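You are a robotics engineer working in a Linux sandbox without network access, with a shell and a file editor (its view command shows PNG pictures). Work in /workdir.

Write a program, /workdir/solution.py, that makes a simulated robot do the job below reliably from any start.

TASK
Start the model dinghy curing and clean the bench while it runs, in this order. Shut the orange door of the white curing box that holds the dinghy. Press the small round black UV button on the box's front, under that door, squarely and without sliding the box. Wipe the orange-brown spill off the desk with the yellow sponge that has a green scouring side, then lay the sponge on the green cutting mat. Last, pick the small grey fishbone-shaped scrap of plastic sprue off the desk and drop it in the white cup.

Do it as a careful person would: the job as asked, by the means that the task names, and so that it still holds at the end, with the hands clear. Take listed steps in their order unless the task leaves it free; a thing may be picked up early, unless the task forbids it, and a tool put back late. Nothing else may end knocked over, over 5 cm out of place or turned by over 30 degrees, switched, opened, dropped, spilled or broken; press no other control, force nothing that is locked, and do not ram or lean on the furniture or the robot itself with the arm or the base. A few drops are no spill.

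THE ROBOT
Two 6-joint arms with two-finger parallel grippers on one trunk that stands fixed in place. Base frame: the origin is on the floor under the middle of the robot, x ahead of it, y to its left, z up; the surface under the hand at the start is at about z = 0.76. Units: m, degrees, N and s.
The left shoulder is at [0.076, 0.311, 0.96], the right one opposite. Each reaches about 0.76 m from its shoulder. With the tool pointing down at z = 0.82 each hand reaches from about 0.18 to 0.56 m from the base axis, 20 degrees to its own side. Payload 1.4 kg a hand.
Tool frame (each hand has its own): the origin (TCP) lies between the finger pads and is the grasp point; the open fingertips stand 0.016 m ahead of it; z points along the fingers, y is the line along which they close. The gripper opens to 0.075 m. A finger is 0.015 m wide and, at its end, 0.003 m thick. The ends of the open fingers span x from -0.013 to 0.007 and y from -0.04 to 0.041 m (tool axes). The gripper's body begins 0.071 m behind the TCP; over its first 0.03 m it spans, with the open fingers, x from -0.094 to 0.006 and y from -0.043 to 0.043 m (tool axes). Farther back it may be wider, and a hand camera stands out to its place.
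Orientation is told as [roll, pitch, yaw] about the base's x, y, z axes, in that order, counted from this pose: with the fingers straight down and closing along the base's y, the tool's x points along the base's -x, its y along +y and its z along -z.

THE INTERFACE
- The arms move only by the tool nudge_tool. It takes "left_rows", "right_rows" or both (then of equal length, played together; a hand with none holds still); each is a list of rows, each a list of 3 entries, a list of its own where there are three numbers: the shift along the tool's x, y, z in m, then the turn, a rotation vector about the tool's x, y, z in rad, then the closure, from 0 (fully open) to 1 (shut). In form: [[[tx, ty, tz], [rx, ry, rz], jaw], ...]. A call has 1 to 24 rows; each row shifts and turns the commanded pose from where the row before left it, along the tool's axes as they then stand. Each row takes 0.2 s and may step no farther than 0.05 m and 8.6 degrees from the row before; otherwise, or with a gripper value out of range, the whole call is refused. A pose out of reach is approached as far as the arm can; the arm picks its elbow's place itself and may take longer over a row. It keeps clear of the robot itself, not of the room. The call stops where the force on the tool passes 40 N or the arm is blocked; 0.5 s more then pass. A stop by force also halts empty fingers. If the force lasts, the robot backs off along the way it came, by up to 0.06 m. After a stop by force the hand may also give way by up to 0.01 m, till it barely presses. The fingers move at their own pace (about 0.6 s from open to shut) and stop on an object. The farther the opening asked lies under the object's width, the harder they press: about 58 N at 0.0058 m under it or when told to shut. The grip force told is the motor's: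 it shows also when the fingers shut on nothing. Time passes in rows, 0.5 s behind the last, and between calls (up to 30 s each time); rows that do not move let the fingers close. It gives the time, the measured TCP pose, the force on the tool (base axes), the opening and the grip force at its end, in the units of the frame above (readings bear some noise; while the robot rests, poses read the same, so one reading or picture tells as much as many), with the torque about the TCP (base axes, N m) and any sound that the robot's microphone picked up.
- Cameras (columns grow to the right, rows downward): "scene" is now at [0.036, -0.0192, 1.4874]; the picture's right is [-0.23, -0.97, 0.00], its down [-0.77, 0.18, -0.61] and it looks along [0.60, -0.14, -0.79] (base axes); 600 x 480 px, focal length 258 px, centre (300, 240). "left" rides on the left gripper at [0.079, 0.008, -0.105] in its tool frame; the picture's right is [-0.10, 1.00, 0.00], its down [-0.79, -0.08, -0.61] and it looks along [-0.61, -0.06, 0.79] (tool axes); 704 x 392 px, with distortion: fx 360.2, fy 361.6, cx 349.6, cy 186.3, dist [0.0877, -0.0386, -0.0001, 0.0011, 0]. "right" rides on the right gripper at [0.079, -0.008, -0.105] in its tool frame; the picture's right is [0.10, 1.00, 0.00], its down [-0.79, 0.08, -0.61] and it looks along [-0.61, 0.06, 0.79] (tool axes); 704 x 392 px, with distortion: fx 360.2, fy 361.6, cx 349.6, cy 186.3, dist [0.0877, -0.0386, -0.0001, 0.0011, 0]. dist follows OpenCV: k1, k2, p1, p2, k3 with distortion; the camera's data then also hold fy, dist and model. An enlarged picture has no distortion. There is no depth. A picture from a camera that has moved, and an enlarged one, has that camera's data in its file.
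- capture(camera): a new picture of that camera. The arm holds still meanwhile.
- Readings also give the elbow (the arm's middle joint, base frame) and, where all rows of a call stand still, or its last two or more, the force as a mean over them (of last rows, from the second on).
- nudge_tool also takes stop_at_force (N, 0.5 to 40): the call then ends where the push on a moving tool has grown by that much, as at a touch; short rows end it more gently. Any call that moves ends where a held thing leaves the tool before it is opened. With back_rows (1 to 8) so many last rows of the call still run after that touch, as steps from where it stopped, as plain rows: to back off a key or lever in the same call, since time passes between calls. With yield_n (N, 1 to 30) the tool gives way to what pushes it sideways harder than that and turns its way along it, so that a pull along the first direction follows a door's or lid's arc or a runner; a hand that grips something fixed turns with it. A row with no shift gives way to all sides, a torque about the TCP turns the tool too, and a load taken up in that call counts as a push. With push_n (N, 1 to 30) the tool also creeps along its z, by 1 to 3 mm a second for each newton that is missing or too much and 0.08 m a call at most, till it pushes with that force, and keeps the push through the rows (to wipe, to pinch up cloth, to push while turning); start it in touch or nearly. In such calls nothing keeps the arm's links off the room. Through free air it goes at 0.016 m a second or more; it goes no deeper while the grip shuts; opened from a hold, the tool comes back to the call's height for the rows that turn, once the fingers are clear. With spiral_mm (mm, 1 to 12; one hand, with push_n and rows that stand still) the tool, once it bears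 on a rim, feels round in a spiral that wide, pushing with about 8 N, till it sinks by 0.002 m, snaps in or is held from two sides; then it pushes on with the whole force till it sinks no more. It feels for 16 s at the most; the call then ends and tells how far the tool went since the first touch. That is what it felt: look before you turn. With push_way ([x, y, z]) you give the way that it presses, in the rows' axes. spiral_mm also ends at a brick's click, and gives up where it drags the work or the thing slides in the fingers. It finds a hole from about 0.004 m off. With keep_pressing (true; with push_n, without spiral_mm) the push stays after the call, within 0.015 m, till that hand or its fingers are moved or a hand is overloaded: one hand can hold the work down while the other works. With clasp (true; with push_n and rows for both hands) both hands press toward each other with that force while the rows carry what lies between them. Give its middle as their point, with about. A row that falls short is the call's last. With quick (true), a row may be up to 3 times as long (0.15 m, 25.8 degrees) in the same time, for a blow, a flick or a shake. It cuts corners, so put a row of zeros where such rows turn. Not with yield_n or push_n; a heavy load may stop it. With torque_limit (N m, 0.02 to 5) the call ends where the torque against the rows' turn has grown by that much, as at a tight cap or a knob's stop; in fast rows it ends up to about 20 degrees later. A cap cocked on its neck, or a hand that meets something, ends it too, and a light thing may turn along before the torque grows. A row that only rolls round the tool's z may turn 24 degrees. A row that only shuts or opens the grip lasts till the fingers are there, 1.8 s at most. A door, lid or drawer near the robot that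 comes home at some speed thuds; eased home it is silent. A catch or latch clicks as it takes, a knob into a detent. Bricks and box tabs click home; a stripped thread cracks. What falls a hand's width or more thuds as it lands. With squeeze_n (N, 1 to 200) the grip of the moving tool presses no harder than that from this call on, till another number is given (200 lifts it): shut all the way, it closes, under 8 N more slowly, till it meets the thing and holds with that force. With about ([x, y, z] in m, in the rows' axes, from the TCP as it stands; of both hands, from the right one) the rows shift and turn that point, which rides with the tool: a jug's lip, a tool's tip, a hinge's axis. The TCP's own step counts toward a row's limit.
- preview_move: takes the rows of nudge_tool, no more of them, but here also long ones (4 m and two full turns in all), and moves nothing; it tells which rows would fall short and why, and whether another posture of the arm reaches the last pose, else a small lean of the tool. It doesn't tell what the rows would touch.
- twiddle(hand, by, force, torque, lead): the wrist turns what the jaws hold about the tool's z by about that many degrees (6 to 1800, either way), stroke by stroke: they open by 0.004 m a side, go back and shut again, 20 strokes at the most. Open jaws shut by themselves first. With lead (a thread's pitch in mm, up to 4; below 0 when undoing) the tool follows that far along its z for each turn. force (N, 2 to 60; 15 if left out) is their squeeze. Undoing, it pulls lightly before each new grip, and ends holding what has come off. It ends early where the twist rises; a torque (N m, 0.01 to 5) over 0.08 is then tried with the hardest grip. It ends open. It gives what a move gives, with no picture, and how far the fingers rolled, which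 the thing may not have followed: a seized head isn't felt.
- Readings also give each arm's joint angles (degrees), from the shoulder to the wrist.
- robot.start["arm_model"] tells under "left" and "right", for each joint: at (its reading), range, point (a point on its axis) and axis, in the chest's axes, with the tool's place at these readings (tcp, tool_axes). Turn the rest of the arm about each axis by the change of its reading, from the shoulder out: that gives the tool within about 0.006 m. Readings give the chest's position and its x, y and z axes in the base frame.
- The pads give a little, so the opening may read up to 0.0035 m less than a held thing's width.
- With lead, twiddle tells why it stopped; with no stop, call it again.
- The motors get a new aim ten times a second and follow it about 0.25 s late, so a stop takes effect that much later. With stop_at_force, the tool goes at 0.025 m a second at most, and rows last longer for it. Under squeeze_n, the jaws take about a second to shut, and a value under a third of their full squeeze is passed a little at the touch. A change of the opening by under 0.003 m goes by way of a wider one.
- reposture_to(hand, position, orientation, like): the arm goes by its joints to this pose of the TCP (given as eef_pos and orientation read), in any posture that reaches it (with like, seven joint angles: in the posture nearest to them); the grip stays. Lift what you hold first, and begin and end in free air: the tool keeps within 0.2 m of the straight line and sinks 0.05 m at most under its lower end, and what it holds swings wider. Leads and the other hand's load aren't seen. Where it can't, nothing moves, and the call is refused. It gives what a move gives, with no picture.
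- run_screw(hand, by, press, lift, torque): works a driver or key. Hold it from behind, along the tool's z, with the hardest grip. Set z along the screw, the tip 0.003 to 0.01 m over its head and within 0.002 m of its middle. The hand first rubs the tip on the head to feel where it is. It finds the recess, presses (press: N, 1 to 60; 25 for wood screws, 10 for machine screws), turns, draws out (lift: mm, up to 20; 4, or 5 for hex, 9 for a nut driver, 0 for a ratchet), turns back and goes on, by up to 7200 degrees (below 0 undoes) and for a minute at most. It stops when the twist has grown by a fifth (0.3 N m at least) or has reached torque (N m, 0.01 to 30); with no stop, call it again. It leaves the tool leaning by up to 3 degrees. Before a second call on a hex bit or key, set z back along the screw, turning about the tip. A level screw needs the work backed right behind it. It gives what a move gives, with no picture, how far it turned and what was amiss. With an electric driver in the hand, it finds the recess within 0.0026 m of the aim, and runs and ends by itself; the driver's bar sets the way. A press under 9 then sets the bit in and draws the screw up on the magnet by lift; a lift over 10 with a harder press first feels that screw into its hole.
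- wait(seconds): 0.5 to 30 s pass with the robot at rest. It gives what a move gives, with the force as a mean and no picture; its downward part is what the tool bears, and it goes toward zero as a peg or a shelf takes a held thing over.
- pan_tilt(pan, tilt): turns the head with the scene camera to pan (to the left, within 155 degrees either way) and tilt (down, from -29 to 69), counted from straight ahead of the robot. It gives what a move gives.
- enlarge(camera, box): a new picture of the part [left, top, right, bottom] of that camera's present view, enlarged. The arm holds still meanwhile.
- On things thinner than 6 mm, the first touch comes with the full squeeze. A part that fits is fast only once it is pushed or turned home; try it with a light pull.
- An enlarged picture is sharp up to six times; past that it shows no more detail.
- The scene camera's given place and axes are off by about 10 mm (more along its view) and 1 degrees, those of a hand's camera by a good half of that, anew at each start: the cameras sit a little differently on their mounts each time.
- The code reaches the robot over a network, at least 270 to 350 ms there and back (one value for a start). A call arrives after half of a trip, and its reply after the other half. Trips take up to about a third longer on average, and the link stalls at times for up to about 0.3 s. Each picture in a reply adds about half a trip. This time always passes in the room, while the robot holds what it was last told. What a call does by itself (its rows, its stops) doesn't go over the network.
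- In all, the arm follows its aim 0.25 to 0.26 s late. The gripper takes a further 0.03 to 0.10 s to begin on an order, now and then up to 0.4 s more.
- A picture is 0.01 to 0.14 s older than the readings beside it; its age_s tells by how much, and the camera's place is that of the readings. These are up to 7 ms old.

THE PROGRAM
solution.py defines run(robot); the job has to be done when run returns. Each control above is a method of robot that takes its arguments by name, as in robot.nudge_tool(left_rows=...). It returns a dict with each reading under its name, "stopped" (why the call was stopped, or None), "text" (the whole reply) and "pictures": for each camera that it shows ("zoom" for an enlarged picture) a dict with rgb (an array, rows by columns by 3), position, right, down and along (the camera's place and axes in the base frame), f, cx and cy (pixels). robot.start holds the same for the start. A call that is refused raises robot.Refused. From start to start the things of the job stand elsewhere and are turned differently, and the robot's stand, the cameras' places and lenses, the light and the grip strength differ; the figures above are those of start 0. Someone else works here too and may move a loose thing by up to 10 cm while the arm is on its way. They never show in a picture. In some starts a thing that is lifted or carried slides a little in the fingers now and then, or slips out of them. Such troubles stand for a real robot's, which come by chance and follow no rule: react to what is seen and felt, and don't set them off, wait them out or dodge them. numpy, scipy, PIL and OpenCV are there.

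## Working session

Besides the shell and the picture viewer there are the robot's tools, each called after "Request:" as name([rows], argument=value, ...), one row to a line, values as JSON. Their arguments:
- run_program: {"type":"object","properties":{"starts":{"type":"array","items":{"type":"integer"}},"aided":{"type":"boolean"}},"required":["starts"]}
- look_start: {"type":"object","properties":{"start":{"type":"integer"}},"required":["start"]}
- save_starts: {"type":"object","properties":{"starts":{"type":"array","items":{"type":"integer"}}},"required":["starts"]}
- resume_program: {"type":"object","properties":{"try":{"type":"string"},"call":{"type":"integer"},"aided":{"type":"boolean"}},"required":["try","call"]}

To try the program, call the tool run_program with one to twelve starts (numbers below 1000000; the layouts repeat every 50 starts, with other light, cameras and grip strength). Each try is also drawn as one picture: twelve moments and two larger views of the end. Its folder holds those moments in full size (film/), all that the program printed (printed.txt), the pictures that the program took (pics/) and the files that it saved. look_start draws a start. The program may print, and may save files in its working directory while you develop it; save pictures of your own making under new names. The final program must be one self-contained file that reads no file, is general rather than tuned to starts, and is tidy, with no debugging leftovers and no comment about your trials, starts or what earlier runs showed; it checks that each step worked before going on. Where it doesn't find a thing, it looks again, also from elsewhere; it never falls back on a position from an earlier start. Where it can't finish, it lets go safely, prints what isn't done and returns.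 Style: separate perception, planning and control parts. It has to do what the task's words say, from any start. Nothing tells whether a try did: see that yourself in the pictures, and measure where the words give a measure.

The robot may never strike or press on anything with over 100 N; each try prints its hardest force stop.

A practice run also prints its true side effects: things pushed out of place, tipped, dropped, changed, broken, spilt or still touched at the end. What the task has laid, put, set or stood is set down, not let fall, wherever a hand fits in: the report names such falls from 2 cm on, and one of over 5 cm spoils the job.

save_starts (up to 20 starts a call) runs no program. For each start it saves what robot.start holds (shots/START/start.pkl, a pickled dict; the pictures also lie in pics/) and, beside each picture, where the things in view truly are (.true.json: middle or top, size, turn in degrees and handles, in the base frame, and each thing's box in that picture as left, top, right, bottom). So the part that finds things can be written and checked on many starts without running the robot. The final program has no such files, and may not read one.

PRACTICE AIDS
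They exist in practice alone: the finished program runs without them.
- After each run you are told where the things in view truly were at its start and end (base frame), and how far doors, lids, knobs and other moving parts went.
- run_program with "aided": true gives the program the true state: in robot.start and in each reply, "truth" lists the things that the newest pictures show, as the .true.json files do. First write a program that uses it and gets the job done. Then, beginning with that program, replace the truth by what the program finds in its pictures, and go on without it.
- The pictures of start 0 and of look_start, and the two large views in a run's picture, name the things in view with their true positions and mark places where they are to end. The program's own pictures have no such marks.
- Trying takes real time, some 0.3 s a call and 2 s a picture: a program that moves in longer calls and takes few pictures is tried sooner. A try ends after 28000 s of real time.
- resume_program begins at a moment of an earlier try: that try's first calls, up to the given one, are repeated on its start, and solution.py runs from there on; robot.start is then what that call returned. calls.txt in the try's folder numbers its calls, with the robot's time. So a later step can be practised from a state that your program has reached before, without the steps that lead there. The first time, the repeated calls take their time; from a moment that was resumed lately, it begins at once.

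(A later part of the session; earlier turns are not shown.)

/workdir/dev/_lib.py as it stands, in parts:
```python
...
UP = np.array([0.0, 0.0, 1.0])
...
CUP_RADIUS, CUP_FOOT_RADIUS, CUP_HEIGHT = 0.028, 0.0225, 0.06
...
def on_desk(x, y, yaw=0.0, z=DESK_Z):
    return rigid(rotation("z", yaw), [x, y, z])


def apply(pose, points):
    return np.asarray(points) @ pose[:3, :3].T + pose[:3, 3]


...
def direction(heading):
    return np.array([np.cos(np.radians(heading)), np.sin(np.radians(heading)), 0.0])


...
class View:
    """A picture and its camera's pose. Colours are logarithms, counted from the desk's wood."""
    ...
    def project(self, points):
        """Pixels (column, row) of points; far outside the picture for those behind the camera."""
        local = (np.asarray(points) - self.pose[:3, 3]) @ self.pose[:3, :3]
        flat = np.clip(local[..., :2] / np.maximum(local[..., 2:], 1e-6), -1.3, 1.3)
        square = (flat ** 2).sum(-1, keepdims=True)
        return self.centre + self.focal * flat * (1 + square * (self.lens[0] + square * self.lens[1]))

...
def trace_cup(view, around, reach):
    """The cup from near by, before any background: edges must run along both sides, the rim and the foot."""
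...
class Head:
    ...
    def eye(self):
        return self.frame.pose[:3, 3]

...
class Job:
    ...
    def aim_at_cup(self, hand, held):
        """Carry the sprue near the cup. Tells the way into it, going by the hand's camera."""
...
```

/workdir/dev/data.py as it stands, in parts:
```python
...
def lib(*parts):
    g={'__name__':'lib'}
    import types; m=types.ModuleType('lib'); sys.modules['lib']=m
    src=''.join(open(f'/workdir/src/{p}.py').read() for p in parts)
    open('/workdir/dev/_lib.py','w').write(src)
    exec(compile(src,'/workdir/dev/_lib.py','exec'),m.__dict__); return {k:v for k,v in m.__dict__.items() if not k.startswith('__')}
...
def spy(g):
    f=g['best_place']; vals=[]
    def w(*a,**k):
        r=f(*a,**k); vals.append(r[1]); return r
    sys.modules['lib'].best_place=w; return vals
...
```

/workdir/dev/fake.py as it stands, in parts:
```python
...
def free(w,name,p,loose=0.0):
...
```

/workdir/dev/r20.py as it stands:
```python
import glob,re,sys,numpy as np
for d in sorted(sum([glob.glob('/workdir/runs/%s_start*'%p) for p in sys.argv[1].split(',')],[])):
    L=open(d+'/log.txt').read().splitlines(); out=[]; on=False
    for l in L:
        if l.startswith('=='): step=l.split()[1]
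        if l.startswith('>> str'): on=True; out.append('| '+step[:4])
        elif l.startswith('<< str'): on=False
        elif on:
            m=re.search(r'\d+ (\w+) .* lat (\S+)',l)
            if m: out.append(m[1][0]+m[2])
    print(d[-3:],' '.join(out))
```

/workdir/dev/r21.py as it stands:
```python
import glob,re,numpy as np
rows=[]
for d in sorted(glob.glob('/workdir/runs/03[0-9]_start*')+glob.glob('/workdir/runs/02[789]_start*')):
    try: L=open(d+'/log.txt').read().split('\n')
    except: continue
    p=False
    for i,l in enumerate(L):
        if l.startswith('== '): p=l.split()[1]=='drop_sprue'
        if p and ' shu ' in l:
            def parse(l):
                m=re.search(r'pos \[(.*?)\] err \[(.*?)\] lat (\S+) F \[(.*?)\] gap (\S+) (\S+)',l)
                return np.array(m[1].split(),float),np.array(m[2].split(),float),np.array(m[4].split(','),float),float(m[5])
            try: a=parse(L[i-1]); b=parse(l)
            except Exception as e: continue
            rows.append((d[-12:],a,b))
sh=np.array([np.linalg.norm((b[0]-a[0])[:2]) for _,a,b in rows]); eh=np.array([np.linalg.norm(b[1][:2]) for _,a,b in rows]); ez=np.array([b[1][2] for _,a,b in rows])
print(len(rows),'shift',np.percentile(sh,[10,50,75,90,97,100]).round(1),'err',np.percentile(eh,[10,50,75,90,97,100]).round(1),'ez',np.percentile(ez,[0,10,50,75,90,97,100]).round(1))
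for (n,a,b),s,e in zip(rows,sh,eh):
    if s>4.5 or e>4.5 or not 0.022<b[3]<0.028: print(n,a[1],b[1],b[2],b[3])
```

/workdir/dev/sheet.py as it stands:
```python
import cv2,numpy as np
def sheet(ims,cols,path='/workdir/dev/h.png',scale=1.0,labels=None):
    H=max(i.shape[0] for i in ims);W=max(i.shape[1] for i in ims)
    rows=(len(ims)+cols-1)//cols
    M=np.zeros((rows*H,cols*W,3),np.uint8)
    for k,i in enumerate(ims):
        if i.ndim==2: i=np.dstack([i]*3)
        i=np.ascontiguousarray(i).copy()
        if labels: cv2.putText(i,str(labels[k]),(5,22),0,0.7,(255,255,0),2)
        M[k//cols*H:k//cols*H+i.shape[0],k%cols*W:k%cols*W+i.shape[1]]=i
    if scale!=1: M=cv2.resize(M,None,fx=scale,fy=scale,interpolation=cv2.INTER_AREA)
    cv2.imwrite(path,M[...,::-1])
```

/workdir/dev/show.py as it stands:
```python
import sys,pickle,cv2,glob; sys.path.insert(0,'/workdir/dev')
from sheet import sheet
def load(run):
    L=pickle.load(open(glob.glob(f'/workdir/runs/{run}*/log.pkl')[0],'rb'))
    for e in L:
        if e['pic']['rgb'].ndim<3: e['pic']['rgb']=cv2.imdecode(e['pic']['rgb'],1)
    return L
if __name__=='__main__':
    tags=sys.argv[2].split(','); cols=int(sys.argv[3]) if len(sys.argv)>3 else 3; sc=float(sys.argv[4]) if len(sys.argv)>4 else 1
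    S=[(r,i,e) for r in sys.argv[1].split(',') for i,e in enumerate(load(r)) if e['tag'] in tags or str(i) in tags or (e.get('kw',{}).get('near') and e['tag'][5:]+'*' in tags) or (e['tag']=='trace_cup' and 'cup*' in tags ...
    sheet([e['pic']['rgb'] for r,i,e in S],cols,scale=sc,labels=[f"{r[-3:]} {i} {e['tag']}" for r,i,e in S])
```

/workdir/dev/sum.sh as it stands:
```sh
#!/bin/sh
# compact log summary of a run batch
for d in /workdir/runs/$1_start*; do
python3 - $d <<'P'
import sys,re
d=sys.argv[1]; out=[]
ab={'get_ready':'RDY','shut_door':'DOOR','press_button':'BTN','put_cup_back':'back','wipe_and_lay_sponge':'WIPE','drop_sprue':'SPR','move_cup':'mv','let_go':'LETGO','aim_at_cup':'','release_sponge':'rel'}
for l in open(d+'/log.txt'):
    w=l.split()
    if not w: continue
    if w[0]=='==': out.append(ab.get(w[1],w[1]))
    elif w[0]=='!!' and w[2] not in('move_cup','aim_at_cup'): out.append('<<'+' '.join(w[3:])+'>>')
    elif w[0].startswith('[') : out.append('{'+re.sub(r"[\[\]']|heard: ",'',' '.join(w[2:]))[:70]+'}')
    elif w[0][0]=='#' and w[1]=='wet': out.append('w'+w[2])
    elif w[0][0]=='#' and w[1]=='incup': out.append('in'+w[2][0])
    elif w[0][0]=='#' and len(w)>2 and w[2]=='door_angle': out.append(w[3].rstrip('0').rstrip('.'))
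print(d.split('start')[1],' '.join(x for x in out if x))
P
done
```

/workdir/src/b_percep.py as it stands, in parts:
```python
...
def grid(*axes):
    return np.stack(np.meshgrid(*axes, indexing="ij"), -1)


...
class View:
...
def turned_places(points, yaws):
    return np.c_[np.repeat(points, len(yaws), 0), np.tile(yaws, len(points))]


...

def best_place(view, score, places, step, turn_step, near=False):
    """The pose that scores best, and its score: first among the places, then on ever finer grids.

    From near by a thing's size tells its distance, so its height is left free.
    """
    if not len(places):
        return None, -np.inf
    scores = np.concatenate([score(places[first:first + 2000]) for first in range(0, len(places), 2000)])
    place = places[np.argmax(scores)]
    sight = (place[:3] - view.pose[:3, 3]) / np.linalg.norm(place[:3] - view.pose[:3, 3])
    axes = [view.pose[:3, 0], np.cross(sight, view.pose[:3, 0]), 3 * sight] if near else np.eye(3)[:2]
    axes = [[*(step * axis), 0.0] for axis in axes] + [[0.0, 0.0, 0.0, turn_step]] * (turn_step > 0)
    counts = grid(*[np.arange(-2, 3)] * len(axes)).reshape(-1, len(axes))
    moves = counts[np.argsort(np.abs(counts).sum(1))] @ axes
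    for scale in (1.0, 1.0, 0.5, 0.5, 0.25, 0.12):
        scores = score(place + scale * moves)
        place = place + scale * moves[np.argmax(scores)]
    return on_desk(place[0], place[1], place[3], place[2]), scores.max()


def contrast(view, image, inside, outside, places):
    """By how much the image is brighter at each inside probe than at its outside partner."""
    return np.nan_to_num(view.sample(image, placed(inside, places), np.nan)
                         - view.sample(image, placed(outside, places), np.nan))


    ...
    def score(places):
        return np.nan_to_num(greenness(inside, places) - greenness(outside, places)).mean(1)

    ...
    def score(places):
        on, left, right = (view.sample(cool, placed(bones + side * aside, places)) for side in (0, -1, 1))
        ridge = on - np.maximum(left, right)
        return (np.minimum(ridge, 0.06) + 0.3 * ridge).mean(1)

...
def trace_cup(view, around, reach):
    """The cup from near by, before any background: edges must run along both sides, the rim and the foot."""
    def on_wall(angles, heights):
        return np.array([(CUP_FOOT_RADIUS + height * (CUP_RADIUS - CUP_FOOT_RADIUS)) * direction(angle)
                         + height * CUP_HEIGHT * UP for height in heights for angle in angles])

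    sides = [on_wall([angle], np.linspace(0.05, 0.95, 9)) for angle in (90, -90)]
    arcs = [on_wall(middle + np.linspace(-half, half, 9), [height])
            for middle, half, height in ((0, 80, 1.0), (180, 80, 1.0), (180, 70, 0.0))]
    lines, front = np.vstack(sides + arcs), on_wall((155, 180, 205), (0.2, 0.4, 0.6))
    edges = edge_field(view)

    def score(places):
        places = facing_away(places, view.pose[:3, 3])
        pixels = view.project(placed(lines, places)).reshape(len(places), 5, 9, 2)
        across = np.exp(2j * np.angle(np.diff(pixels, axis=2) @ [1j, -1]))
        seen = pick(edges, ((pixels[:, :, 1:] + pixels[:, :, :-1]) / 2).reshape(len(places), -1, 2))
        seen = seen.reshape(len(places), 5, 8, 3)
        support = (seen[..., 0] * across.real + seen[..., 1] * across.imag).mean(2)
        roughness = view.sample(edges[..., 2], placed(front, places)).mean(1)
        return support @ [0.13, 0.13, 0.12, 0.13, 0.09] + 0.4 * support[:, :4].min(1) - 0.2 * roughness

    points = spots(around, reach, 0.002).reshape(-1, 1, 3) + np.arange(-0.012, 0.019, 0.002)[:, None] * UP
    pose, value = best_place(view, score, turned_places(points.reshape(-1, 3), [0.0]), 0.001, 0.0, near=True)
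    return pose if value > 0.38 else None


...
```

```bash
cd /workdir && dev/sum.sh 038 | cut -c1-330; grep -n "cup\|^==\|^!!" runs/038_start270/log.txt | head -40 | cut -c1-160; awk '/== drop_sprue/{p=1} p' runs/038_start270/log.txt | cut -c1-260 | head -48; python3 dev/r20.py 038 | sed 's/_//g'; python3 dev/r21.py
```

```text
167 RDY 49.75 w591 DOOR 49.75 13.5 3 0.25 DOOR 0.25 BTN {click} BTN back WIPE w0 rel WIPE w0 SPR SPR inT back LETGO
215 RDY 50 w544 DOOR 50 mv DOOR 50 12 3 {thud} 0.75 0.75 DOOR 0.75 BTN {click} BTN back mv back WIPE w0 rel WIPE w0 SPR SPR inT back LETGO
216 RDY 50 w548 DOOR 50 8.25 3.75 0.75 0.75 DOOR 0.5 BTN {click} BTN back WIPE w0 rel WIPE w0 SPR SPR inT back LETGO
231 RDY 49.75 w589 DOOR 49.75 mv DOOR 49.75 5.75 3 0.75 0.5 DOOR 0.25 BTN {click} BTN back mv <<the cup is not where it was>> LETGO back mv back WIPE w7 w14 w1 rel WIPE w1 SPR SPR inT back LETGO
252 RDY 50 w588 DOOR 50 mv DOOR 50 7 3.75 1 1 DOOR 1 BTN {click} BTN back mv back WIPE w0 rel WIPE w0 SPR SPR inT back LETGO
264 RDY 50.25 w548 DOOR 50.25 10.25 3 0.75 0.25 DOOR 0.25 BTN {click} BTN back WIPE w0 rel WIPE w0 SPR SPR inT back LETGO
269 RDY 49.75 w545 DOOR 49.75 mv DOOR 49.75 9.25 3.5 0.75 1 DOOR 0.75 BTN {click} BTN back mv back WIPE w9 w0 rel WIPE w0 SPR SPR inT back LETGO
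270 RDY 50 w539 DOOR 50 mv DOOR 50 12.5 2.75 0.75 0.75 DOOR 0.25 BTN {click} BTN back mv <<the cup is not where it was>> LETGO back mv <<there is no room to move the cup>> LETGO WIPE w0 rel WIPE w0 SPR {left hand out of reach, approached as far as the arm can: row 1 (row 1} <<the left arm was stopped: out of reach>> LETGO SPR in
274 RDY 50 w594 DOOR 50 8.75 3.75 0.5 0.75 DOOR 0.25 BTN {click} BTN back WIPE w0 rel WIPE w0 SPR SPR inT back LETGO
281 RDY 50 w587 DOOR 50 mv DOOR 50 12.5 2.5 0.75 0.75 DOOR 0 BTN {click} BTN back mv back WIPE w0 rel WIPE w0 SPR SPR inT back LETGO
283 RDY 50 w593 DOOR 50 mv DOOR 50 11.5 3.5 0.75 0.75 DOOR 0.75 BTN {click} BTN back mv back WIPE w0 rel WIPE w0 SPR SPR inT back LETGO
286 RDY 50 w596 DOOR 50 mv DOOR 50 10 3.75 0.5 0.5 DOOR 0.5 BTN {click} BTN back mv back WIPE w0 rel WIPE w0 SPR SPR inT back LETGO
1:== get_ready t0 call 0
16:== shut_door t36 call 19
19: #6 t41 cup [587.   12.9 760. ] 0 0.85
22:== move_cup t41 call 22
25: #9 t50 _cup* [586.   14.4 761.7] 0 0.78
27: #10 t52 _cup* [586.7  14.3 760.4] 0 0.75
44:== shut_door t73 call 42
47: #13 t78 cup [603.3  -0.9 760. ] 0 0.86
52: #16 t90 cup [603.5  -1.1 760. ] 0 0.93
63:== shut_door t108 call 58
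66:== press_button t112 call 60
68: #23 t112 cup [603.3  -0.7 760. ] 0 0.86
73: #26 t123 cup [603.5  -1.1 760. ] 0 0.94
94:== press_button t145 call 85
97:== put_cup_back t152 call 88
98: #30 t152 cup [603.1  -0.9 760. ] 0 0.87
101:== move_cup t152 call 89
104: #33 t161 _cup* None -0.03
105:!! Trouble move_cup the cup is not where it was
106:!! Trouble put_cup_back the cup is not where it was
107:== let_go t161 call 92
111:== put_cup_back t171 call 95
112: #34 t171 cup [688.   26.1 760. ] 0 0.69
115:== move_cup t171 call 96
116:!! Trouble move_cup there is no room to move the cup
117:!! Trouble put_cup_back there is no room to move the cup
118:== let_go t171 call 96
119:== wipe_and_lay_sponge t171 call 96
120: #37 t171 cup [688.2  26.1 760. ] 0 0.67
125: #40 t180 cup [689.   26.1 760. ] 0 0.91
142: #45 t203 cup [689.   26.1 760. ] 0 0.93
148:== release_sponge t228 call 123
154:== wipe_and_lay_sponge t242 call 128
156: #47 t245 cup [688.   26.2 760. ] 0 0.67
160:== drop_sprue t245 call 131
161: #51 t245 cup [688.   26.1 760. ] 0 0.68
166: #54 t256 cup [689.   26.1 760. ] 0 0.92
176:== aim_at_cup t269 call 144
178: #57 t273 _cup* [709.6  28.5 756.2] 0 0.62
188:!! Trouble drop_sprue the left arm was stopped: out of reach
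== drop_sprue t245 call 131
 #51 t245 cup [688.   26.1 760. ] 0 0.68
 #52 t245 sponge [ 454.6 -219.   760. ] 1 0.55
 #53 t245 sprue [326.  275.6 760. ] 3 0.10
   133 ope l t251.6 pos [ 233.4  521.7 1010.6] err [ 2.1 -0.1 -3.6] lat -1.8 F [0.0, 1.0, -0.2] gap 0.0433 0.1
   134 fol l t255.5 pos [335.8 274.1 847.8] err [ 3.8 -1.9  1.8] lat -2.1 F [0.5, 0.7, 1.8] gap 0.0433 0.1
 #54 t256 cup [689.   26.1 760. ] 0 0.92
 #55 t256 sprue* [329.7 282.  760.7] 3 0.12
   137 fol l t258.1 pos [344.6 279.6 816.3] err [-2.  -3.2 -0.4] lat -3.1 F [-6.5, -0.8, 0.9] gap 0.0433 0.0
 #56 t258 sprue* [328.  282.8 762.6] 3 0.12
   139 fol l t260.4 pos [352.5 280.8 788.1] err [ 3.5 -3.   1.6] lat -3.2 F [-0.5, -0.6, 1.6] gap 0.0433 0.1
   140 _tr l t261.5 pos [349.6 283.2 786.2] err [ 0.7 -0.6 -0.4] lat -0.6 F [-2.6, -0.4, 2.4] gap 0.0433 0.0
   141 fol l t263.1 pos [350.6 283.1 778. ] err [ 1.7 -0.7  5.4] lat -0.8 F [1.2, -1.6, 6.2] gap 0.0433 0.0
   142 fol l t264.1 pos [350.5 282.9 778.5] err [ 1.6 -0.9  2.5] lat -1.0 F [1.4, -0.2, 1.9] gap 0.0433 0.1
   143 shu l t266.8 pos [350.7 284.7 778.2] err [1.8 0.9 2.2] lat 0.8 F [1.3, 0.0, 3.9] gap 0.0251 18.8
   144 fol l t269.1 pos [346.4 283.8 823.3] err [-2.5  0.  -5.3] lat 0.1 F [0.1, -0.6, -4.0] gap 0.0251 19.3
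== aim_at_cup t269 call 144
   145 fol l t272.9 pos [596.   54.5 854.1] err [ 1.  -4.7  4.8] lat -4.8 F [-7.2, 5.8, -1.6] gap 0.0251 18.6
 #57 t273 _cup* [709.6  28.5 756.2] 0 0.62
   147 fol l t277.6 pos [711.5  26.1 906.5] err [ 1.1 -2.6  7. ] lat -2.8 F [-12.2, 8.5, 0.1] gap 0.0251 19.2
   148 _tr l t278.7 pos [711.2  27.  901.7] err [ 0.7 -1.7  2.2] lat -1.8 F [4.5, -2.9, 1.9] gap 0.0251 18.2
   149 fol l t280.4 pos [712.   25.8 881.3] err [ 1.6 -2.9  9.8] lat -3.2 F [-3.1, 3.2, 1.6] gap 0.0251 19.1
   150 _tr l t281.5 pos [712.5  26.9 868.3] err [ 2.  -1.8 -3.2] lat -2.3 F [8.3, -6.0, 0.9] gap 0.0251 19.6
   151 _tr l t282.6 pos [711.3  27.9 868.7] err [ 0.8 -0.8 -2.9] lat -0.9 F [-0.6, 1.2, -0.7] gap 0.0251 18.9
   152 fol l t284.7 pos [714.8  22.7 863.9] err [10.3 -4.5 21.3] lat -6.9 F [1.4, 0.5, 1.9] gap 0.0251 19.2
  [155 t287.4]  ['left hand out of reach, approached as far as the arm can: row 1 (row 1: the arm is stretched; short by 0.0 m and 6.0 degrees)']
   155 STOP l t287.4 pos [715.   22.9 866.2] err [0. 0. 0.] lat 0.0 F [-4.5, 2.4, -0.3] gap 0.0442 0.0
   155 ope l t287.4 pos [715.   22.9 866.2] err [0. 0. 0.] lat 0.0 F [-4.5, 2.4, -0.3] gap 0.0442 0.0
!! Trouble drop_sprue the left arm was stopped: out of reach
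== let_go t287 call 155
   156 ope l t288.6 pos [715.   22.8 866.2] err [ 0.  -0.1  0. ] lat -0.1 F [-3.6, 2.9, 0.2] gap 0.0442 0.1
   157 fol l t290.9 pos [647.3  16.5 863.8] err [-11.7   7.  -39.4] lat 12.2 F [8.6, -7.3, -2.9] gap 0.0442 0.0
   159 fol l t298.3 pos [223.6 529.2 990.9] err [ -7.7   7.5 -23.3] lat 10.6 F [2.5, 3.0, 2.1] gap 0.0442 0.1
   160 ren l t299.4 pos [ 229.5  522.3 1012.6] err [-1.8  0.6 -1.5] lat 1.8 F [-0.6, 0.9, -0.4] gap 0.0442 0.0
== drop_sprue t299 call 160
 #60 t299 cup [693.3  25.3 760. ] 0 0.62
 #61 t299 sponge [ 454.6 -219.   760. ] 1 0.55
 #62 t299 sprue None 0.03
 #63 t299 sprue None 0.03
 #64 t299 sprue None 0.03
 #65 incup False
   166 fol l t312.1 pos [639.1  50.9 905.4] err [-2.5  0.8  3.5] lat -0.1 F [-9.4, 6.5, -0.2] gap 0.0442 0.1
   169 fol l t322.1 pos [ 232.7  523.6 1013.2] err [ 1.4  1.9 -0.9] lat -0.0 F [3.0, 2.7, 1.8] gap 0.0442 0.1
 #66 t322 _cup* None 0.10
   170 fol r t327.9 pos [635.1  -5.  901. ] err [-1.1 -0.9  4.4] lat 1.8 F [-4.9, -1.7, 1.4] gap 0.0 0.1
   172 fol r t334.1 pos [ 225.6 -534.8 1022.3] err [ 3.3 -3.2  2.2] lat 1.0 F [3.9, -3.6, 2.3] gap 0.0 0.1
 #67 t334 _cup* [692.7  35.1 781.2] 0 0.72
 #68 incup False
167 | wipe -0.3 0.2 0.3 -0.5 0.2 0.2 -0.3 -0.3
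215 | move 0.2 0.2 -0.0 -0.0 -0.0 -1.2 -0.2 0.7 | move 2.2 0.2 -1.9 -0.0 0.1 0.4 1.5 -0.3 | wipe 1.9 -1.9 -1.0 0.5 0.8 0.3 -0.5 0.1
216 | wipe -0.2 -0.5 0.3 -1.1 -0.1 1.7 -0.4 -0.5
231 | move 0.7 -0.1 0.2 1.2 -0.2 -1.0 0.1 0.5 | move -0.0 -1.0 -1.5 -1.0 2.4 -0.2 -1.7 1.1 | wipe -0.9 -0.5 1.3 0.6 -0.3 -0.8 -0.1 -0.6
252 | move -0.5 0.6 1.3 -2.4 -0.0 0.0 0.3 -1.6 | move -1.2 0.1 0.9 0.8 1.1 1.1 0.1 0.2 | wipe 0.2 0.8 2.5 0.6 1.2 -0.9 0.6 0.4
264 | wipe -0.1 -0.6 -2.0 1.0 0.6 0.2 -0.0 0.4
269 | move 0.3 1.5 0.7 0.5 0.6 -1.6 1.3 0.3 | move 0.7 0.3 -1.6 1.0 0.7 0.1 -0.5 0.6 | wipe 1.9 0.9 -0.9 0.8 -0.7 -0.8 1.3 -2.9
270 | move -0.5 -0.1 0.4 0.2 -0.2 0.3 -0.2 -0.4 | wipe 0.2 0.3 2.2 1.3 -0.0 -2.4 1.2 0.9
274 | wipe -0.2 -1.7 -1.7 1.4 2.2 -2.4 -0.4 0.1
281 | move 0.4 1.0 1.5 -1.2 -1.2 0.1 0.1 -0.3 | move -0.8 1.3 2.0 -0.8 -1.6 0.3 0.4 -0.0 | wipe 0.3 -1.4 -1.2 -0.3 1.6 0.8 0.0 0.8
283 | move -1.0 -0.6 -0.1 -0.2 0.5 0.8 0.3 -1.0 | move 0.5 0.4 -0.9 0.2 -0.5 -0.2 -0.5 0.7 | wipe 0.5 -0.6 0.1 -0.5 1.5 -0.5 -0.0 0.5
286 | move -0.3 -0.2 -1.0 0.5 0.5 0.7 -0.5 0.9 | move 0.3 -2.4 0.2 -0.9 1.2 0.1 0.2 1.5 | wipe -1.5 0.2 1.7 3.2 -1.9 -0.1 -0.2 0.2
37 shift [1.  2.3 3.  4.  4.9 6. ] err [0.7 1.9 3.2 4.6 6.2 7.4] ez [ 0.   1.9  3.3  4.8  6.1  8.3 10.3]
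036_start167 [0. 0. 0.] [0. 0. 0.] [ 3.  -0.9 -0.6] 0.0135
036_start167 [-0.3  0.1  6.7] [-2.9  3.8  6.6] [ 0.  -1.2  6.3] 0.0253
037_start210 [3.1 0.  8.1] [ 6.2 -0.3  8.3] [-0.9 -0.4  4.1] 0.0248
037_start215 [ 1.4 -0.2  8.5] [ 7.3 -1.1  8.3] [-2.2 -1.1  3.6] 0.0029
038_start252 [-0.4 -1.1  2. ] [-5.2 -2.3  1.8] [-0.6  0.9  3.2] 0.025
```

```bash
cd /workdir && awk '/== press_button/{p=1} /== put_cup/{p=0} p' runs/038_start167/log.txt | cut -c1-200 | tail -22
```

```text
   39 fol l t75.1 pos [512.4 143.4 818.4] err [-1.1  0.1  1.5] lat 1.1 F [-1.9, 1.1, 4.7] gap 0.0001 40.6
 #18 t75 cup [560.9 -26.9 760. ] 0 0.93
   41 fol l t77.1 pos [532.1 137.9 807.5] err [-0.4 -0.5  3.6] lat 3.3 F [-1.4, -0.2, 1.3] gap 0.0001 39.5
   42 _tr l t78.1 pos [532.7 138.8 804.6] err [0.2 0.3 0.7] lat 0.7 F [-3.1, 0.3, 2.0] gap 0.0001 40.1
 #19 t78 button [590.6 235.  763.7] 0 0.61
   44 fol l t80.2 pos [546.8 164.9 796.1] err [ 1.2 -0.9  0.5] lat 0.8 F [-0.6, -1.8, 0.3] gap 0.0001 40.7
 #20 t80 button [591.8 233.5 763.8] 0 0.57
   46 fol l t82.4 pos [563.4 163.2 797.2] err [-0.6 -1.2  1.4] lat 1.2 F [-4.1, 0.8, 3.2] gap 0.0001 40.7
   47 fol l t83.5 pos [566.8 162.6 798. ] err [-1.2 -1.7  2.2] lat 1.7 F [-3.3, 0.8, 2.7] gap 0.0001 40.3
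   48 fol l t84.5 pos [568.1 163.4 797.4] err [-1.1 -1.   1.6] lat 1.2 F [-2.1, 0.5, 3.1] gap 0.0001 39.7
   49 fol l t85.5 pos [569.6 163.1 797.1] err [-0.8 -1.3  1.3] lat 1.0 F [-5.4, 1.1, 5.3] gap 0.0001 40.0
   50 fol l t86.6 pos [570.8 164.  797.6] err [-0.7 -0.4  1.9] lat 1.5 F [-4.3, 0.7, 3.4] gap 0.0001 40.4
   51 fol l t87.6 pos [571.9 163.8 798.4] err [-0.8 -0.6  2.6] lat 2.2 F [-2.9, 0.8, 2.8] gap 0.0001 40.8
  [52 t88.6]  ['heard: click']
   52 fol l t88.6 pos [573.2 163.5 797.8] err [-0.7 -0.9  2.1] lat 1.7 F [-1.5, -0.7, -0.2] gap 0.0001 40.3
   53 fol l t89.6 pos [573.4 163.5 797.7] err [-1.1 -0.9  2. ] lat 1.5 F [-4.2, 1.2, 4.1] gap 0.0001 40.2
   54 fol l t90.6 pos [573.5 163.4 797.7] err [-1.6 -0.9  2. ] lat 1.4 F [-4.1, -0.1, 2.4] gap 0.0001 40.2
   55 fol l t91.6 pos [573.5 163.4 797.7] err [-2.2 -0.9  2. ] lat 1.2 F [-4.5, 0.4, 3.0] gap 0.0001 40.6
   56 fol l t93.8 pos [512.6 165.7 824.2] err [-0.3  1.6 -6.5] lat -6.3 F [3.7, -1.0, -3.7] gap 0.0001 40.0
== press_button t94 call 56
   58 fol l t100.7 pos [ 224.8  544.7 1015.3] err [-2.1 -1.1 -2.7] lat 1.2 F [-2.4, -4.0, -4.0] gap 0.0001 39.9
 #21 display 0.18
```

View /workdir/runs/038_start270/film.png

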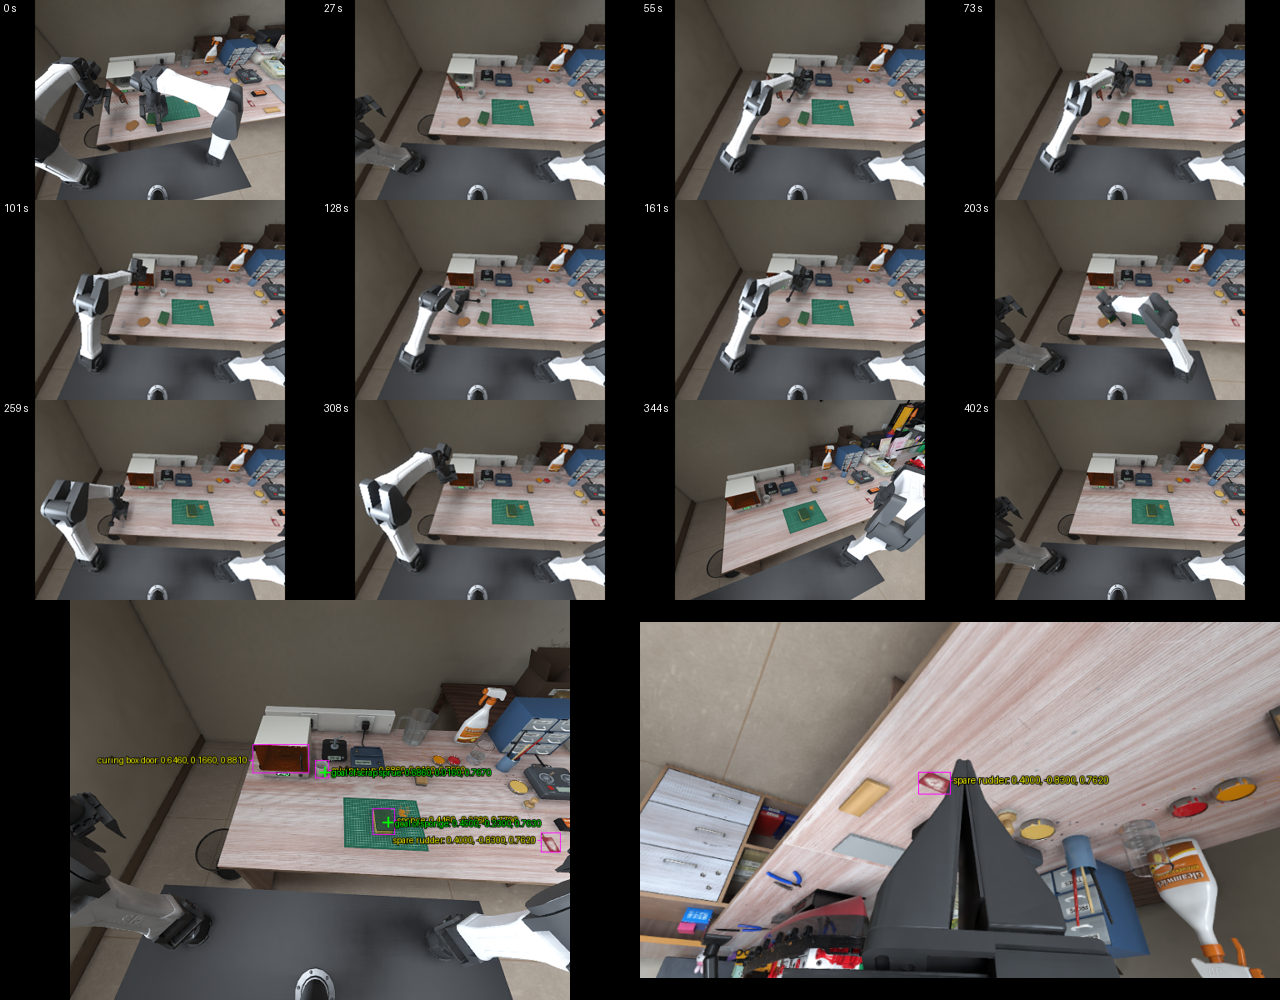

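```bash
cd /workdir && cat > dev/r24.py <<'P'
import sys,glob,re; sys.path.insert(0,'/workdir/dev')
from data import *
from show import load
g=lib('a_head','b_percep','c_plan','d_ctrl','e_job'); globals().update(g)
L=load('038_start270'); seen=L[57]['result']; ims=[]
for i in (57,58,59):
    e=L[i]; v=View(e['pic'],e['pose']); im=v.rgb.copy()
    def dot(p,c):
        for q in np.atleast_2d(v.project(p)): cv2.circle(im,(int(q[0]),int(q[1])),1,c,-1)
    ring=lambda r,z: np.array([r*direction(a)+z*UP for a in range(0,360,15)])
    for pose,c in ((seen,(255,0,0)),(L[54]['result'],(0,0,255))):
        dot(apply(pose,ring(CUP_RADIUS,CUP_HEIGHT)),c); dot(apply(pose,ring(CUP_FOOT_RADIUS,0)),c)
    ims.append(im)
sheet(ims,2,scale=1,labels=['57','58','59'])
# offsets hand-vs-head at the drop, all runs
np.set_printoptions(precision=0,suppress=True)
for d in sorted(glob.glob('/workdir/runs/03[678]_start*')):
    T=open(d+'/log.txt').read(); m=re.search(r'(?s).*\d cup \[(.*?)\].*?== aim_at_cup.*?_cup\* \[(.*?)\] 0 (\S+)',T)
    if m:
        a,b=np.array(m[1].split(),float),np.array(m[2].split(),float); print(d[-3:],a[:2],b-a,m[3],end=' | ')
P
python3 dev/r24.py; grep -n "joint angles" -r runs/038_start270/*.txt | head -3
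```

```text
163 [478.  13.] [ 2. -1.  4.] 0.62 | 164 [ 596. -113.] [ 6.  3. -0.] 0.77 | 166 [602. -97.] [-1.  6.  1.] 0.71 | 167 [561. -27.] [-2.  0.  1.] 0.78 | 169 [463.  86.] [-6. 14.  1.] 0.65 | 170 [613. -85.] [-1.  2.  0.] 0.80 | 173 [622.  18.] [3. 8. 1.] 0.74 | 177 [459.  47.] [-1.  4.  4.] 0.75 | 181 [469.  79.] [ 4.  3. -0.] 0.69 | 186 [505. -52.] [ 0.  2. -1.] 0.70 | 230 [ 581. -100.] [4. 4. 0.] 0.77 | 286 [479.   8.] [-1.  1.  2.] 0.63 | 186 [480.   9.] [-1.  1.  1.] 0.67 | 202 [450. 174.] [ 5.  1. -4.] 0.66 | 206 [610.  42.] [-1.  6. -4.] 0.68 | 209 [466.  27.] [2. 3. 5.] 0.72 | 210 [434. -70.] [ 4.  0. -2.] 0.41 | 213 [474.  16.] [1. 9. 2.] 0.70 | 219 [515. 144.] [ 3. -0.  2.] 0.63 | 227 [460.  48.] [ 7.  1. -2.] 0.75 | 231 [493.  79.] [-2. 13.  1.] 0.51 | 233 [571.  85.] [-3.  8.  0.] 0.72 | 236 [469.  11.] [0. 0. 2.] 0.65 | 167 [561. -27.] [-3.  1.  2.] 0.78 | 215 [481. 105.] [3. 2. 2.] 0.70 | 216 [610. -85.] [6. 9. 1.] 0.75 | 231 [475.  67.] [-3. 12.  3.] 0.68 | 252 [527. 110.] [-3. 14. -0.] 0.66 | 264 [608. -84.] [-1.  4.  1.] 0.75 | 269 [466.  83.] [-3.  3.  3.] 0.70 | 270 [689.  26.] [21.  2. -4.] 0.62 | 274 [695. -24.] [-0. 11. -3.] 0.77 | 281 [461.  85.] [-1.  2.  2.] 0.72 | 283 [584.  71.] [ 0.  1. -2.] 0.76 | 286 [479.   9.] [-2.  1.  2.] 0.60 | 
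```

View /workdir/dev/h.png

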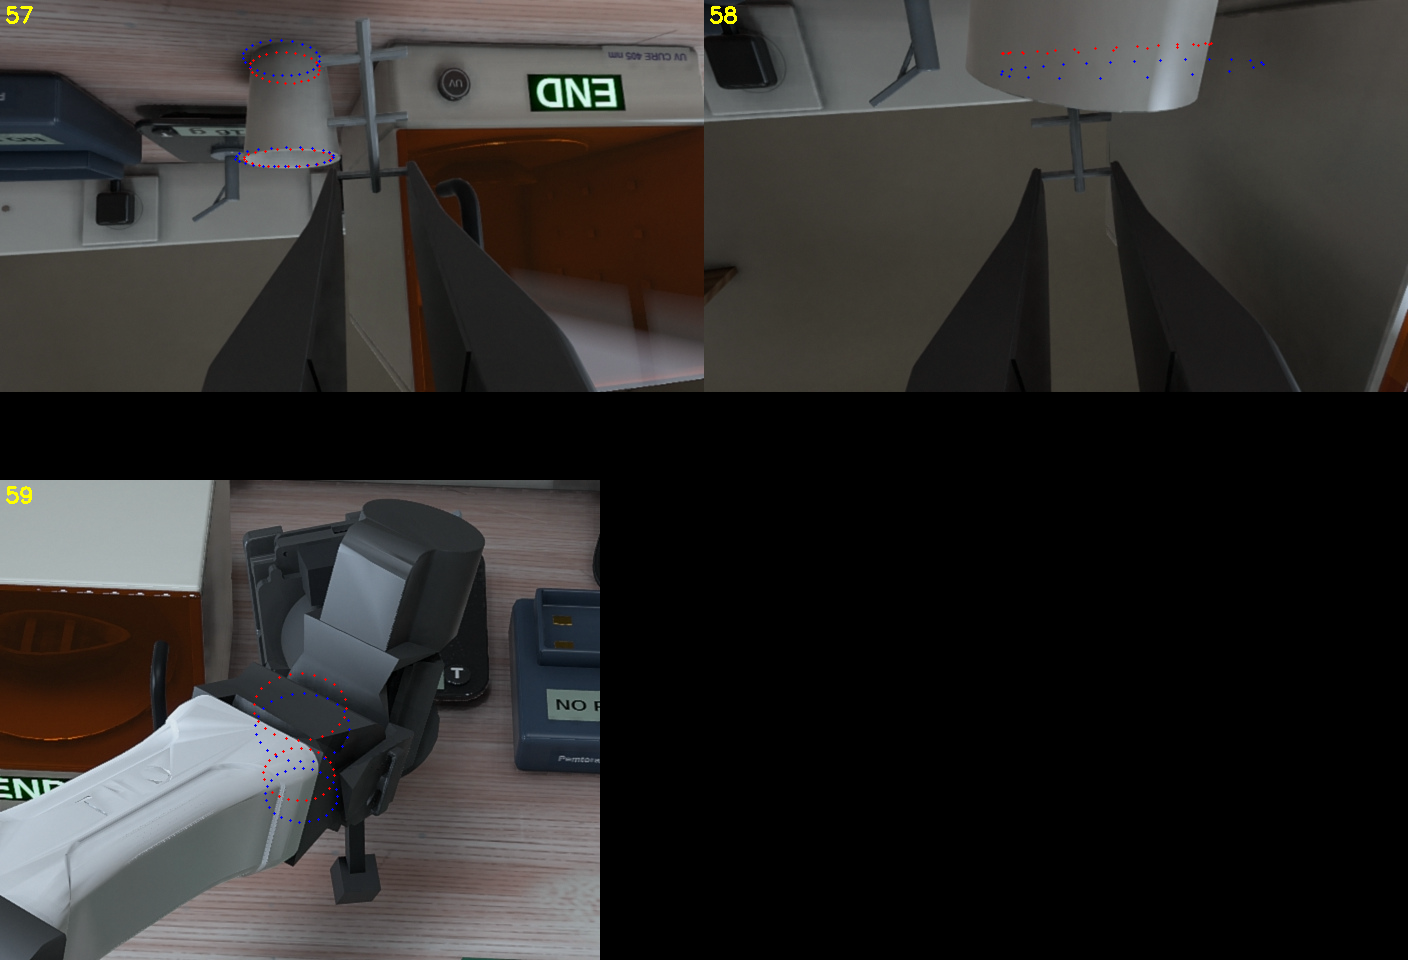

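```bash
cd /workdir && cat > dev/r25.py <<'P'
import sys,glob,re; sys.path.insert(0,'/workdir/dev')
from data import *
from show import load
g=lib('a_head','b_percep','c_plan','d_ctrl','e_job'); globals().update(g); M=sys.modules['lib']
L=load('038_start270'); e=L[57]; v=View(e['pic'],e['pose']); S={}
bp=M.best_place
def spy_(view,score,places,*a,**k):
    S['score']=score; S['places']=places; return bp(view,score,places,*a,**k)
M.best_place=spy_
seen=trace_cup(v,*e['args']); print(seen[:3,3],e['args'],v.pose[:3,3])
sight=seen[:3,3]+0.04*UP-v.pose[:3,3]; print(np.linalg.norm(sight)); sight/=np.linalg.norm(sight)
side=np.cross(UP,sight); side/=np.linalg.norm(side); up=np.cross(sight,side)
best={}
for r in np.arange(-0.04,0.012,0.003):
    o=np.arange(-0.006,0.0061,0.0005); P=(seen[:3,3]+r*sight+o[:,None,None]*side+o[None,:,None]*up).reshape(-1,3)
    sc=S['score'](np.c_[P,0*P[:,0]]); print('%.0f'%(r*1e3),'%.2f'%sc.max(),(P[sc.argmax()]*1e3).round(1)); best[round(r*1e3)]=P[sc.argmax()]
ims=[]
for p in (seen[:3,3],best[-19]):
    im=cv2.resize(v.rgb[10:190,200:400],None,fx=3,fy=3,interpolation=cv2.INTER_CUBIC); im=(255*(im/255.)**0.6).astype(np.uint8)
    ring=lambda r,z: np.array([r*direction(a)+z*UP for a in range(0,360,10)])
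    for q in v.project(p+np.r_[ring(CUP_RADIUS,CUP_HEIGHT),ring(CUP_FOOT_RADIUS,0)]): cv2.circle(im,(int((q[0]-199.5)*3),int((q[1]-9.5)*3)),1,(255,0,0),-1)
    ims.append(im)
sheet(ims,2,scale=1,labels=['fit','-19'])
P
python3 dev/r25.py
```

```text
[0.7096 0.0285 0.7562] (array([0.688 , 0.0261, 0.76  ]), 0.035) [0.4768 0.0242 0.8631]
0.24231701330078295
-40 0.07 [672.8  29.8 773. ]
-37 0.13 [675.7  29.9 772.2]
-34 0.17 [678.6  29.9 771.4]
-31 0.30 [679.4  29.9 763.4]
-28 0.44 [682.3  30.  762.5]
-25 0.55 [685.2  30.  761.7]
-22 0.61 [688.   30.1 760.9]
-19 0.63 [690.8  30.1 759.6]
-16 0.60 [693.7  30.2 758.7]
-13 0.56 [696.8  30.3 758.9]
-10 0.52 [699.9  28.8 758.5]
-7 0.55 [702.9  28.4 758.2]
-4 0.58 [705.8  28.4 757.3]
-1 0.60 [708.7  28.5 756.5]
2 0.60 [711.6  28.5 755.7]
5 0.58 [714.4  28.6 754.9]
8 0.55 [717.3  28.1 754. ]
11 0.50 [720.4  28.2 753.7]
```

View /workdir/dev/h.png

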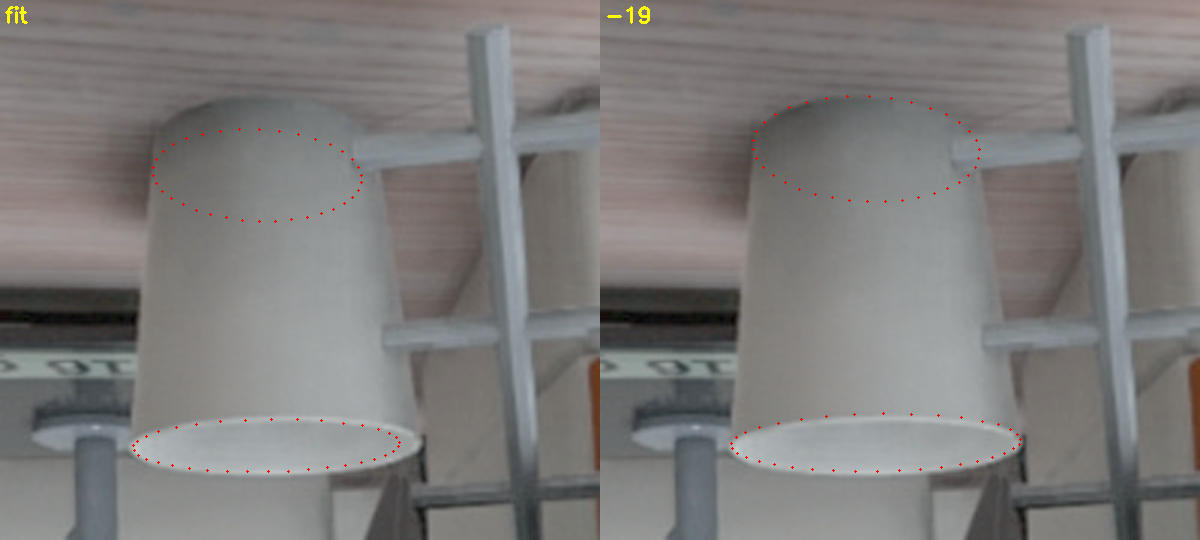

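```bash
cd /workdir && cp src/b_percep.py dev/b_old.py && python3 - <<'P'
p='src/b_percep.py'; s=open(p).read()
old=s[s.index('def best_place'):s.index('def contrast')]
new='''def refine_place(view, score, place, step, turn_step, near):
    """The best score on ever finer grids round a place, and where it is reached.

    From near by a thing's size tells its distance, so its height is left free.
    """
    sight = (place[:3] - view.pose[:3, 3]) / np.linalg.norm(place[:3] - view.pose[:3, 3])
    axes = [view.pose[:3, 0], np.cross(sight, view.pose[:3, 0]), 3 * sight] if near else np.eye(3)[:2]
    axes = [[*(step * axis), 0.0] for axis in axes] + [[0.0, 0.0, 0.0, turn_step]] * (turn_step > 0)
    counts = grid(*[np.arange(-2, 3)] * len(axes)).reshape(-1, len(axes))
    moves = counts[np.argsort(np.abs(counts).sum(1))] @ axes
    for scale in (1.0, 1.0, 0.5, 0.5, 0.25, 0.12):
        scores = score(place + scale * moves)
        place = place + scale * moves[np.argmax(scores)]
    return scores.max(), place


def best_place(view, score, places, step, turn_step, near=False, rivals=1):
    """The pose that scores best, and its score. So many rival places, well apart, are refined."""
    if not len(places):
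        return None, -np.inf
    scores = np.concatenate([score(places[first:first + 2000]) for first in range(0, len(places), 2000)])
    fits = []
    for _ in range(rivals):
        place = places[np.argmax(scores)]
        fits.append(refine_place(view, score, place, step, turn_step, near))
        scores[np.linalg.norm(places[:, :3] - place[:3], axis=1) < 0.008] = -np.inf
    value, (x, y, z, yaw) = max(fits, key=lambda found: found[0])
    return on_desk(x, y, yaw, z), value


'''
s=s.replace(old,new)
s=s.replace('''        return support @ [0.13, 0.13, 0.12, 0.13, 0.09] + 0.4 * support[:, :4].min(1) - 0.2 * roughness
''','''        surprise = ((places[:, :3] - around) ** 2).sum(1) / 0.03 ** 2
        return support @ [0.12, 0.12, 0.11, 0.12, 0.15] + 0.38 * support[:, :4].min(1) - 0.2 * roughness - 0.1 * surprise
''').replace('''turned_places(points.reshape(-1, 3), [0.0]), 0.001, 0.0, near=True)
    return pose if value > 0.38''','''turned_places(points.reshape(-1, 3), [0.0]), 0.001, 0.0, True, rivals=6)
    return pose if value > 0.36''')
open(p,'w').write(s)
P
cat > dev/r26.py <<'P'
import sys,glob,re,pickle; sys.path.insert(0,'/workdir/dev')
from data import *
from show import load
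g=lib('a_head','b_percep','c_plan','d_ctrl','e_job'); globals().update(g); M=sys.modules['lib']; V=spy(g)
def one(d):
    out=[]
    try: L=load(d.split('/')[-1])
    except Exception: return out
    for i,e in enumerate(L):
        if e['tag']=='trace_cup':
            r=M.trace_cup(View(e['pic'],e['pose']),*e['args']); out.append((d.split('/')[-1],i,e['args'],e['result'],r,V[-1]))
    return out
from multiprocessing import Pool
R=sum(Pool(2).map(one,sorted(glob.glob('/workdir/runs/02[789]_start*')+glob.glob('/workdir/runs/03[01678]_start*'))),[])
pickle.dump(R,open('/tmp/r26.pkl','wb'))
np.set_printoptions(precision=0,suppress=True)
for n,i,a,o,r,v in R:
    f=lambda p: None if p is None else (p[:3,3]-a[0])*1e3
    if (o is None)!=(r is None) or (o is not None and np.linalg.norm((o-r)[:3,3])>0.003): print(n,i,a[1],'old',f(o),'new',f(r),'%.2f'%v)
v=np.array([x[5] for x in R]); ok=np.array([x[4] is not None for x in R]); print(len(R),np.sort(v[ok])[:12].round(2).tolist(),np.sort(v[~ok]).round(2).tolist())
P
export OMP_NUM_THREADS=1 OPENBLAS_NUM_THREADS=1; time timeout 570 python3 dev/r26.py
```

```text
027_start106 55 0.035 old [ 5. 23. -8.] new [-7. 21. -6.] 0.54
028_start158 9 0.035 old [-4. 12.  7.] new [ 0. 15. -2.] 0.56
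028_start158 10 0.015 old [ 3.  4. -6.] new [ 4.  5. -9.] 0.59
028_start160 14 0.035 old [ 3. 10.  6.] new [1. 5. 6.] 0.70
028_start161 32 0.035 old [ 45. -34.   5.] new None 0.08
028_start165 9 0.035 old [-2.  1.  2.] new [ 1.  1. -2.] 0.60
028_start179 9 0.035 old [-2.  9. -2.] new [ 1.  7. -3.] 0.51
030_start202 79 0.03 old [4. 8. 6.] new [ 2.  7. -1.] 0.55
030_start227 9 0.035 old [ 9.  9. -4.] new [ 5.  5. -3.] 0.61
030_start227 70 0.03 old [ 5.  6. -4.] new [7. 7. 2.] 0.49
036_start177 9 0.035 old [-1.  6. -1.] new [-3.  4. -0.] 0.61
037_start202 15 0.015 old [-0.  1.  4.] new [-0. -1.  1.] 0.61
037_start227 9 0.035 old [ 8.  6. -4.] new [ 5.  3. -3.] 0.59
037_start231 33 0.035 old [-4. 16. -8.] new [-4. 15. -5.] 0.59
038_start270 57 0.035 old [22.  2. -4.] new [ 2.  4. -0.] 0.63
038_start270 67 0.03 old [-1. 10. 21.] new [ 4.  9. 16.] 0.66
345 [0.43, 0.44, 0.44, 0.46, 0.47, 0.49, 0.5, 0.51, 0.51, 0.52, 0.52, 0.53] [-0.16, -0.14, -0.12, -0.12, -0.1, -0.07, -0.06, -0.05, -0.03, -0.01, 0.01, 0.01, 0.01, 0.03, 0.03, 0.08, 0.1, 0.1, 0.22, 0.22]
real	0m27.571s
user	0m47.526s
sys	0m2.693s
```

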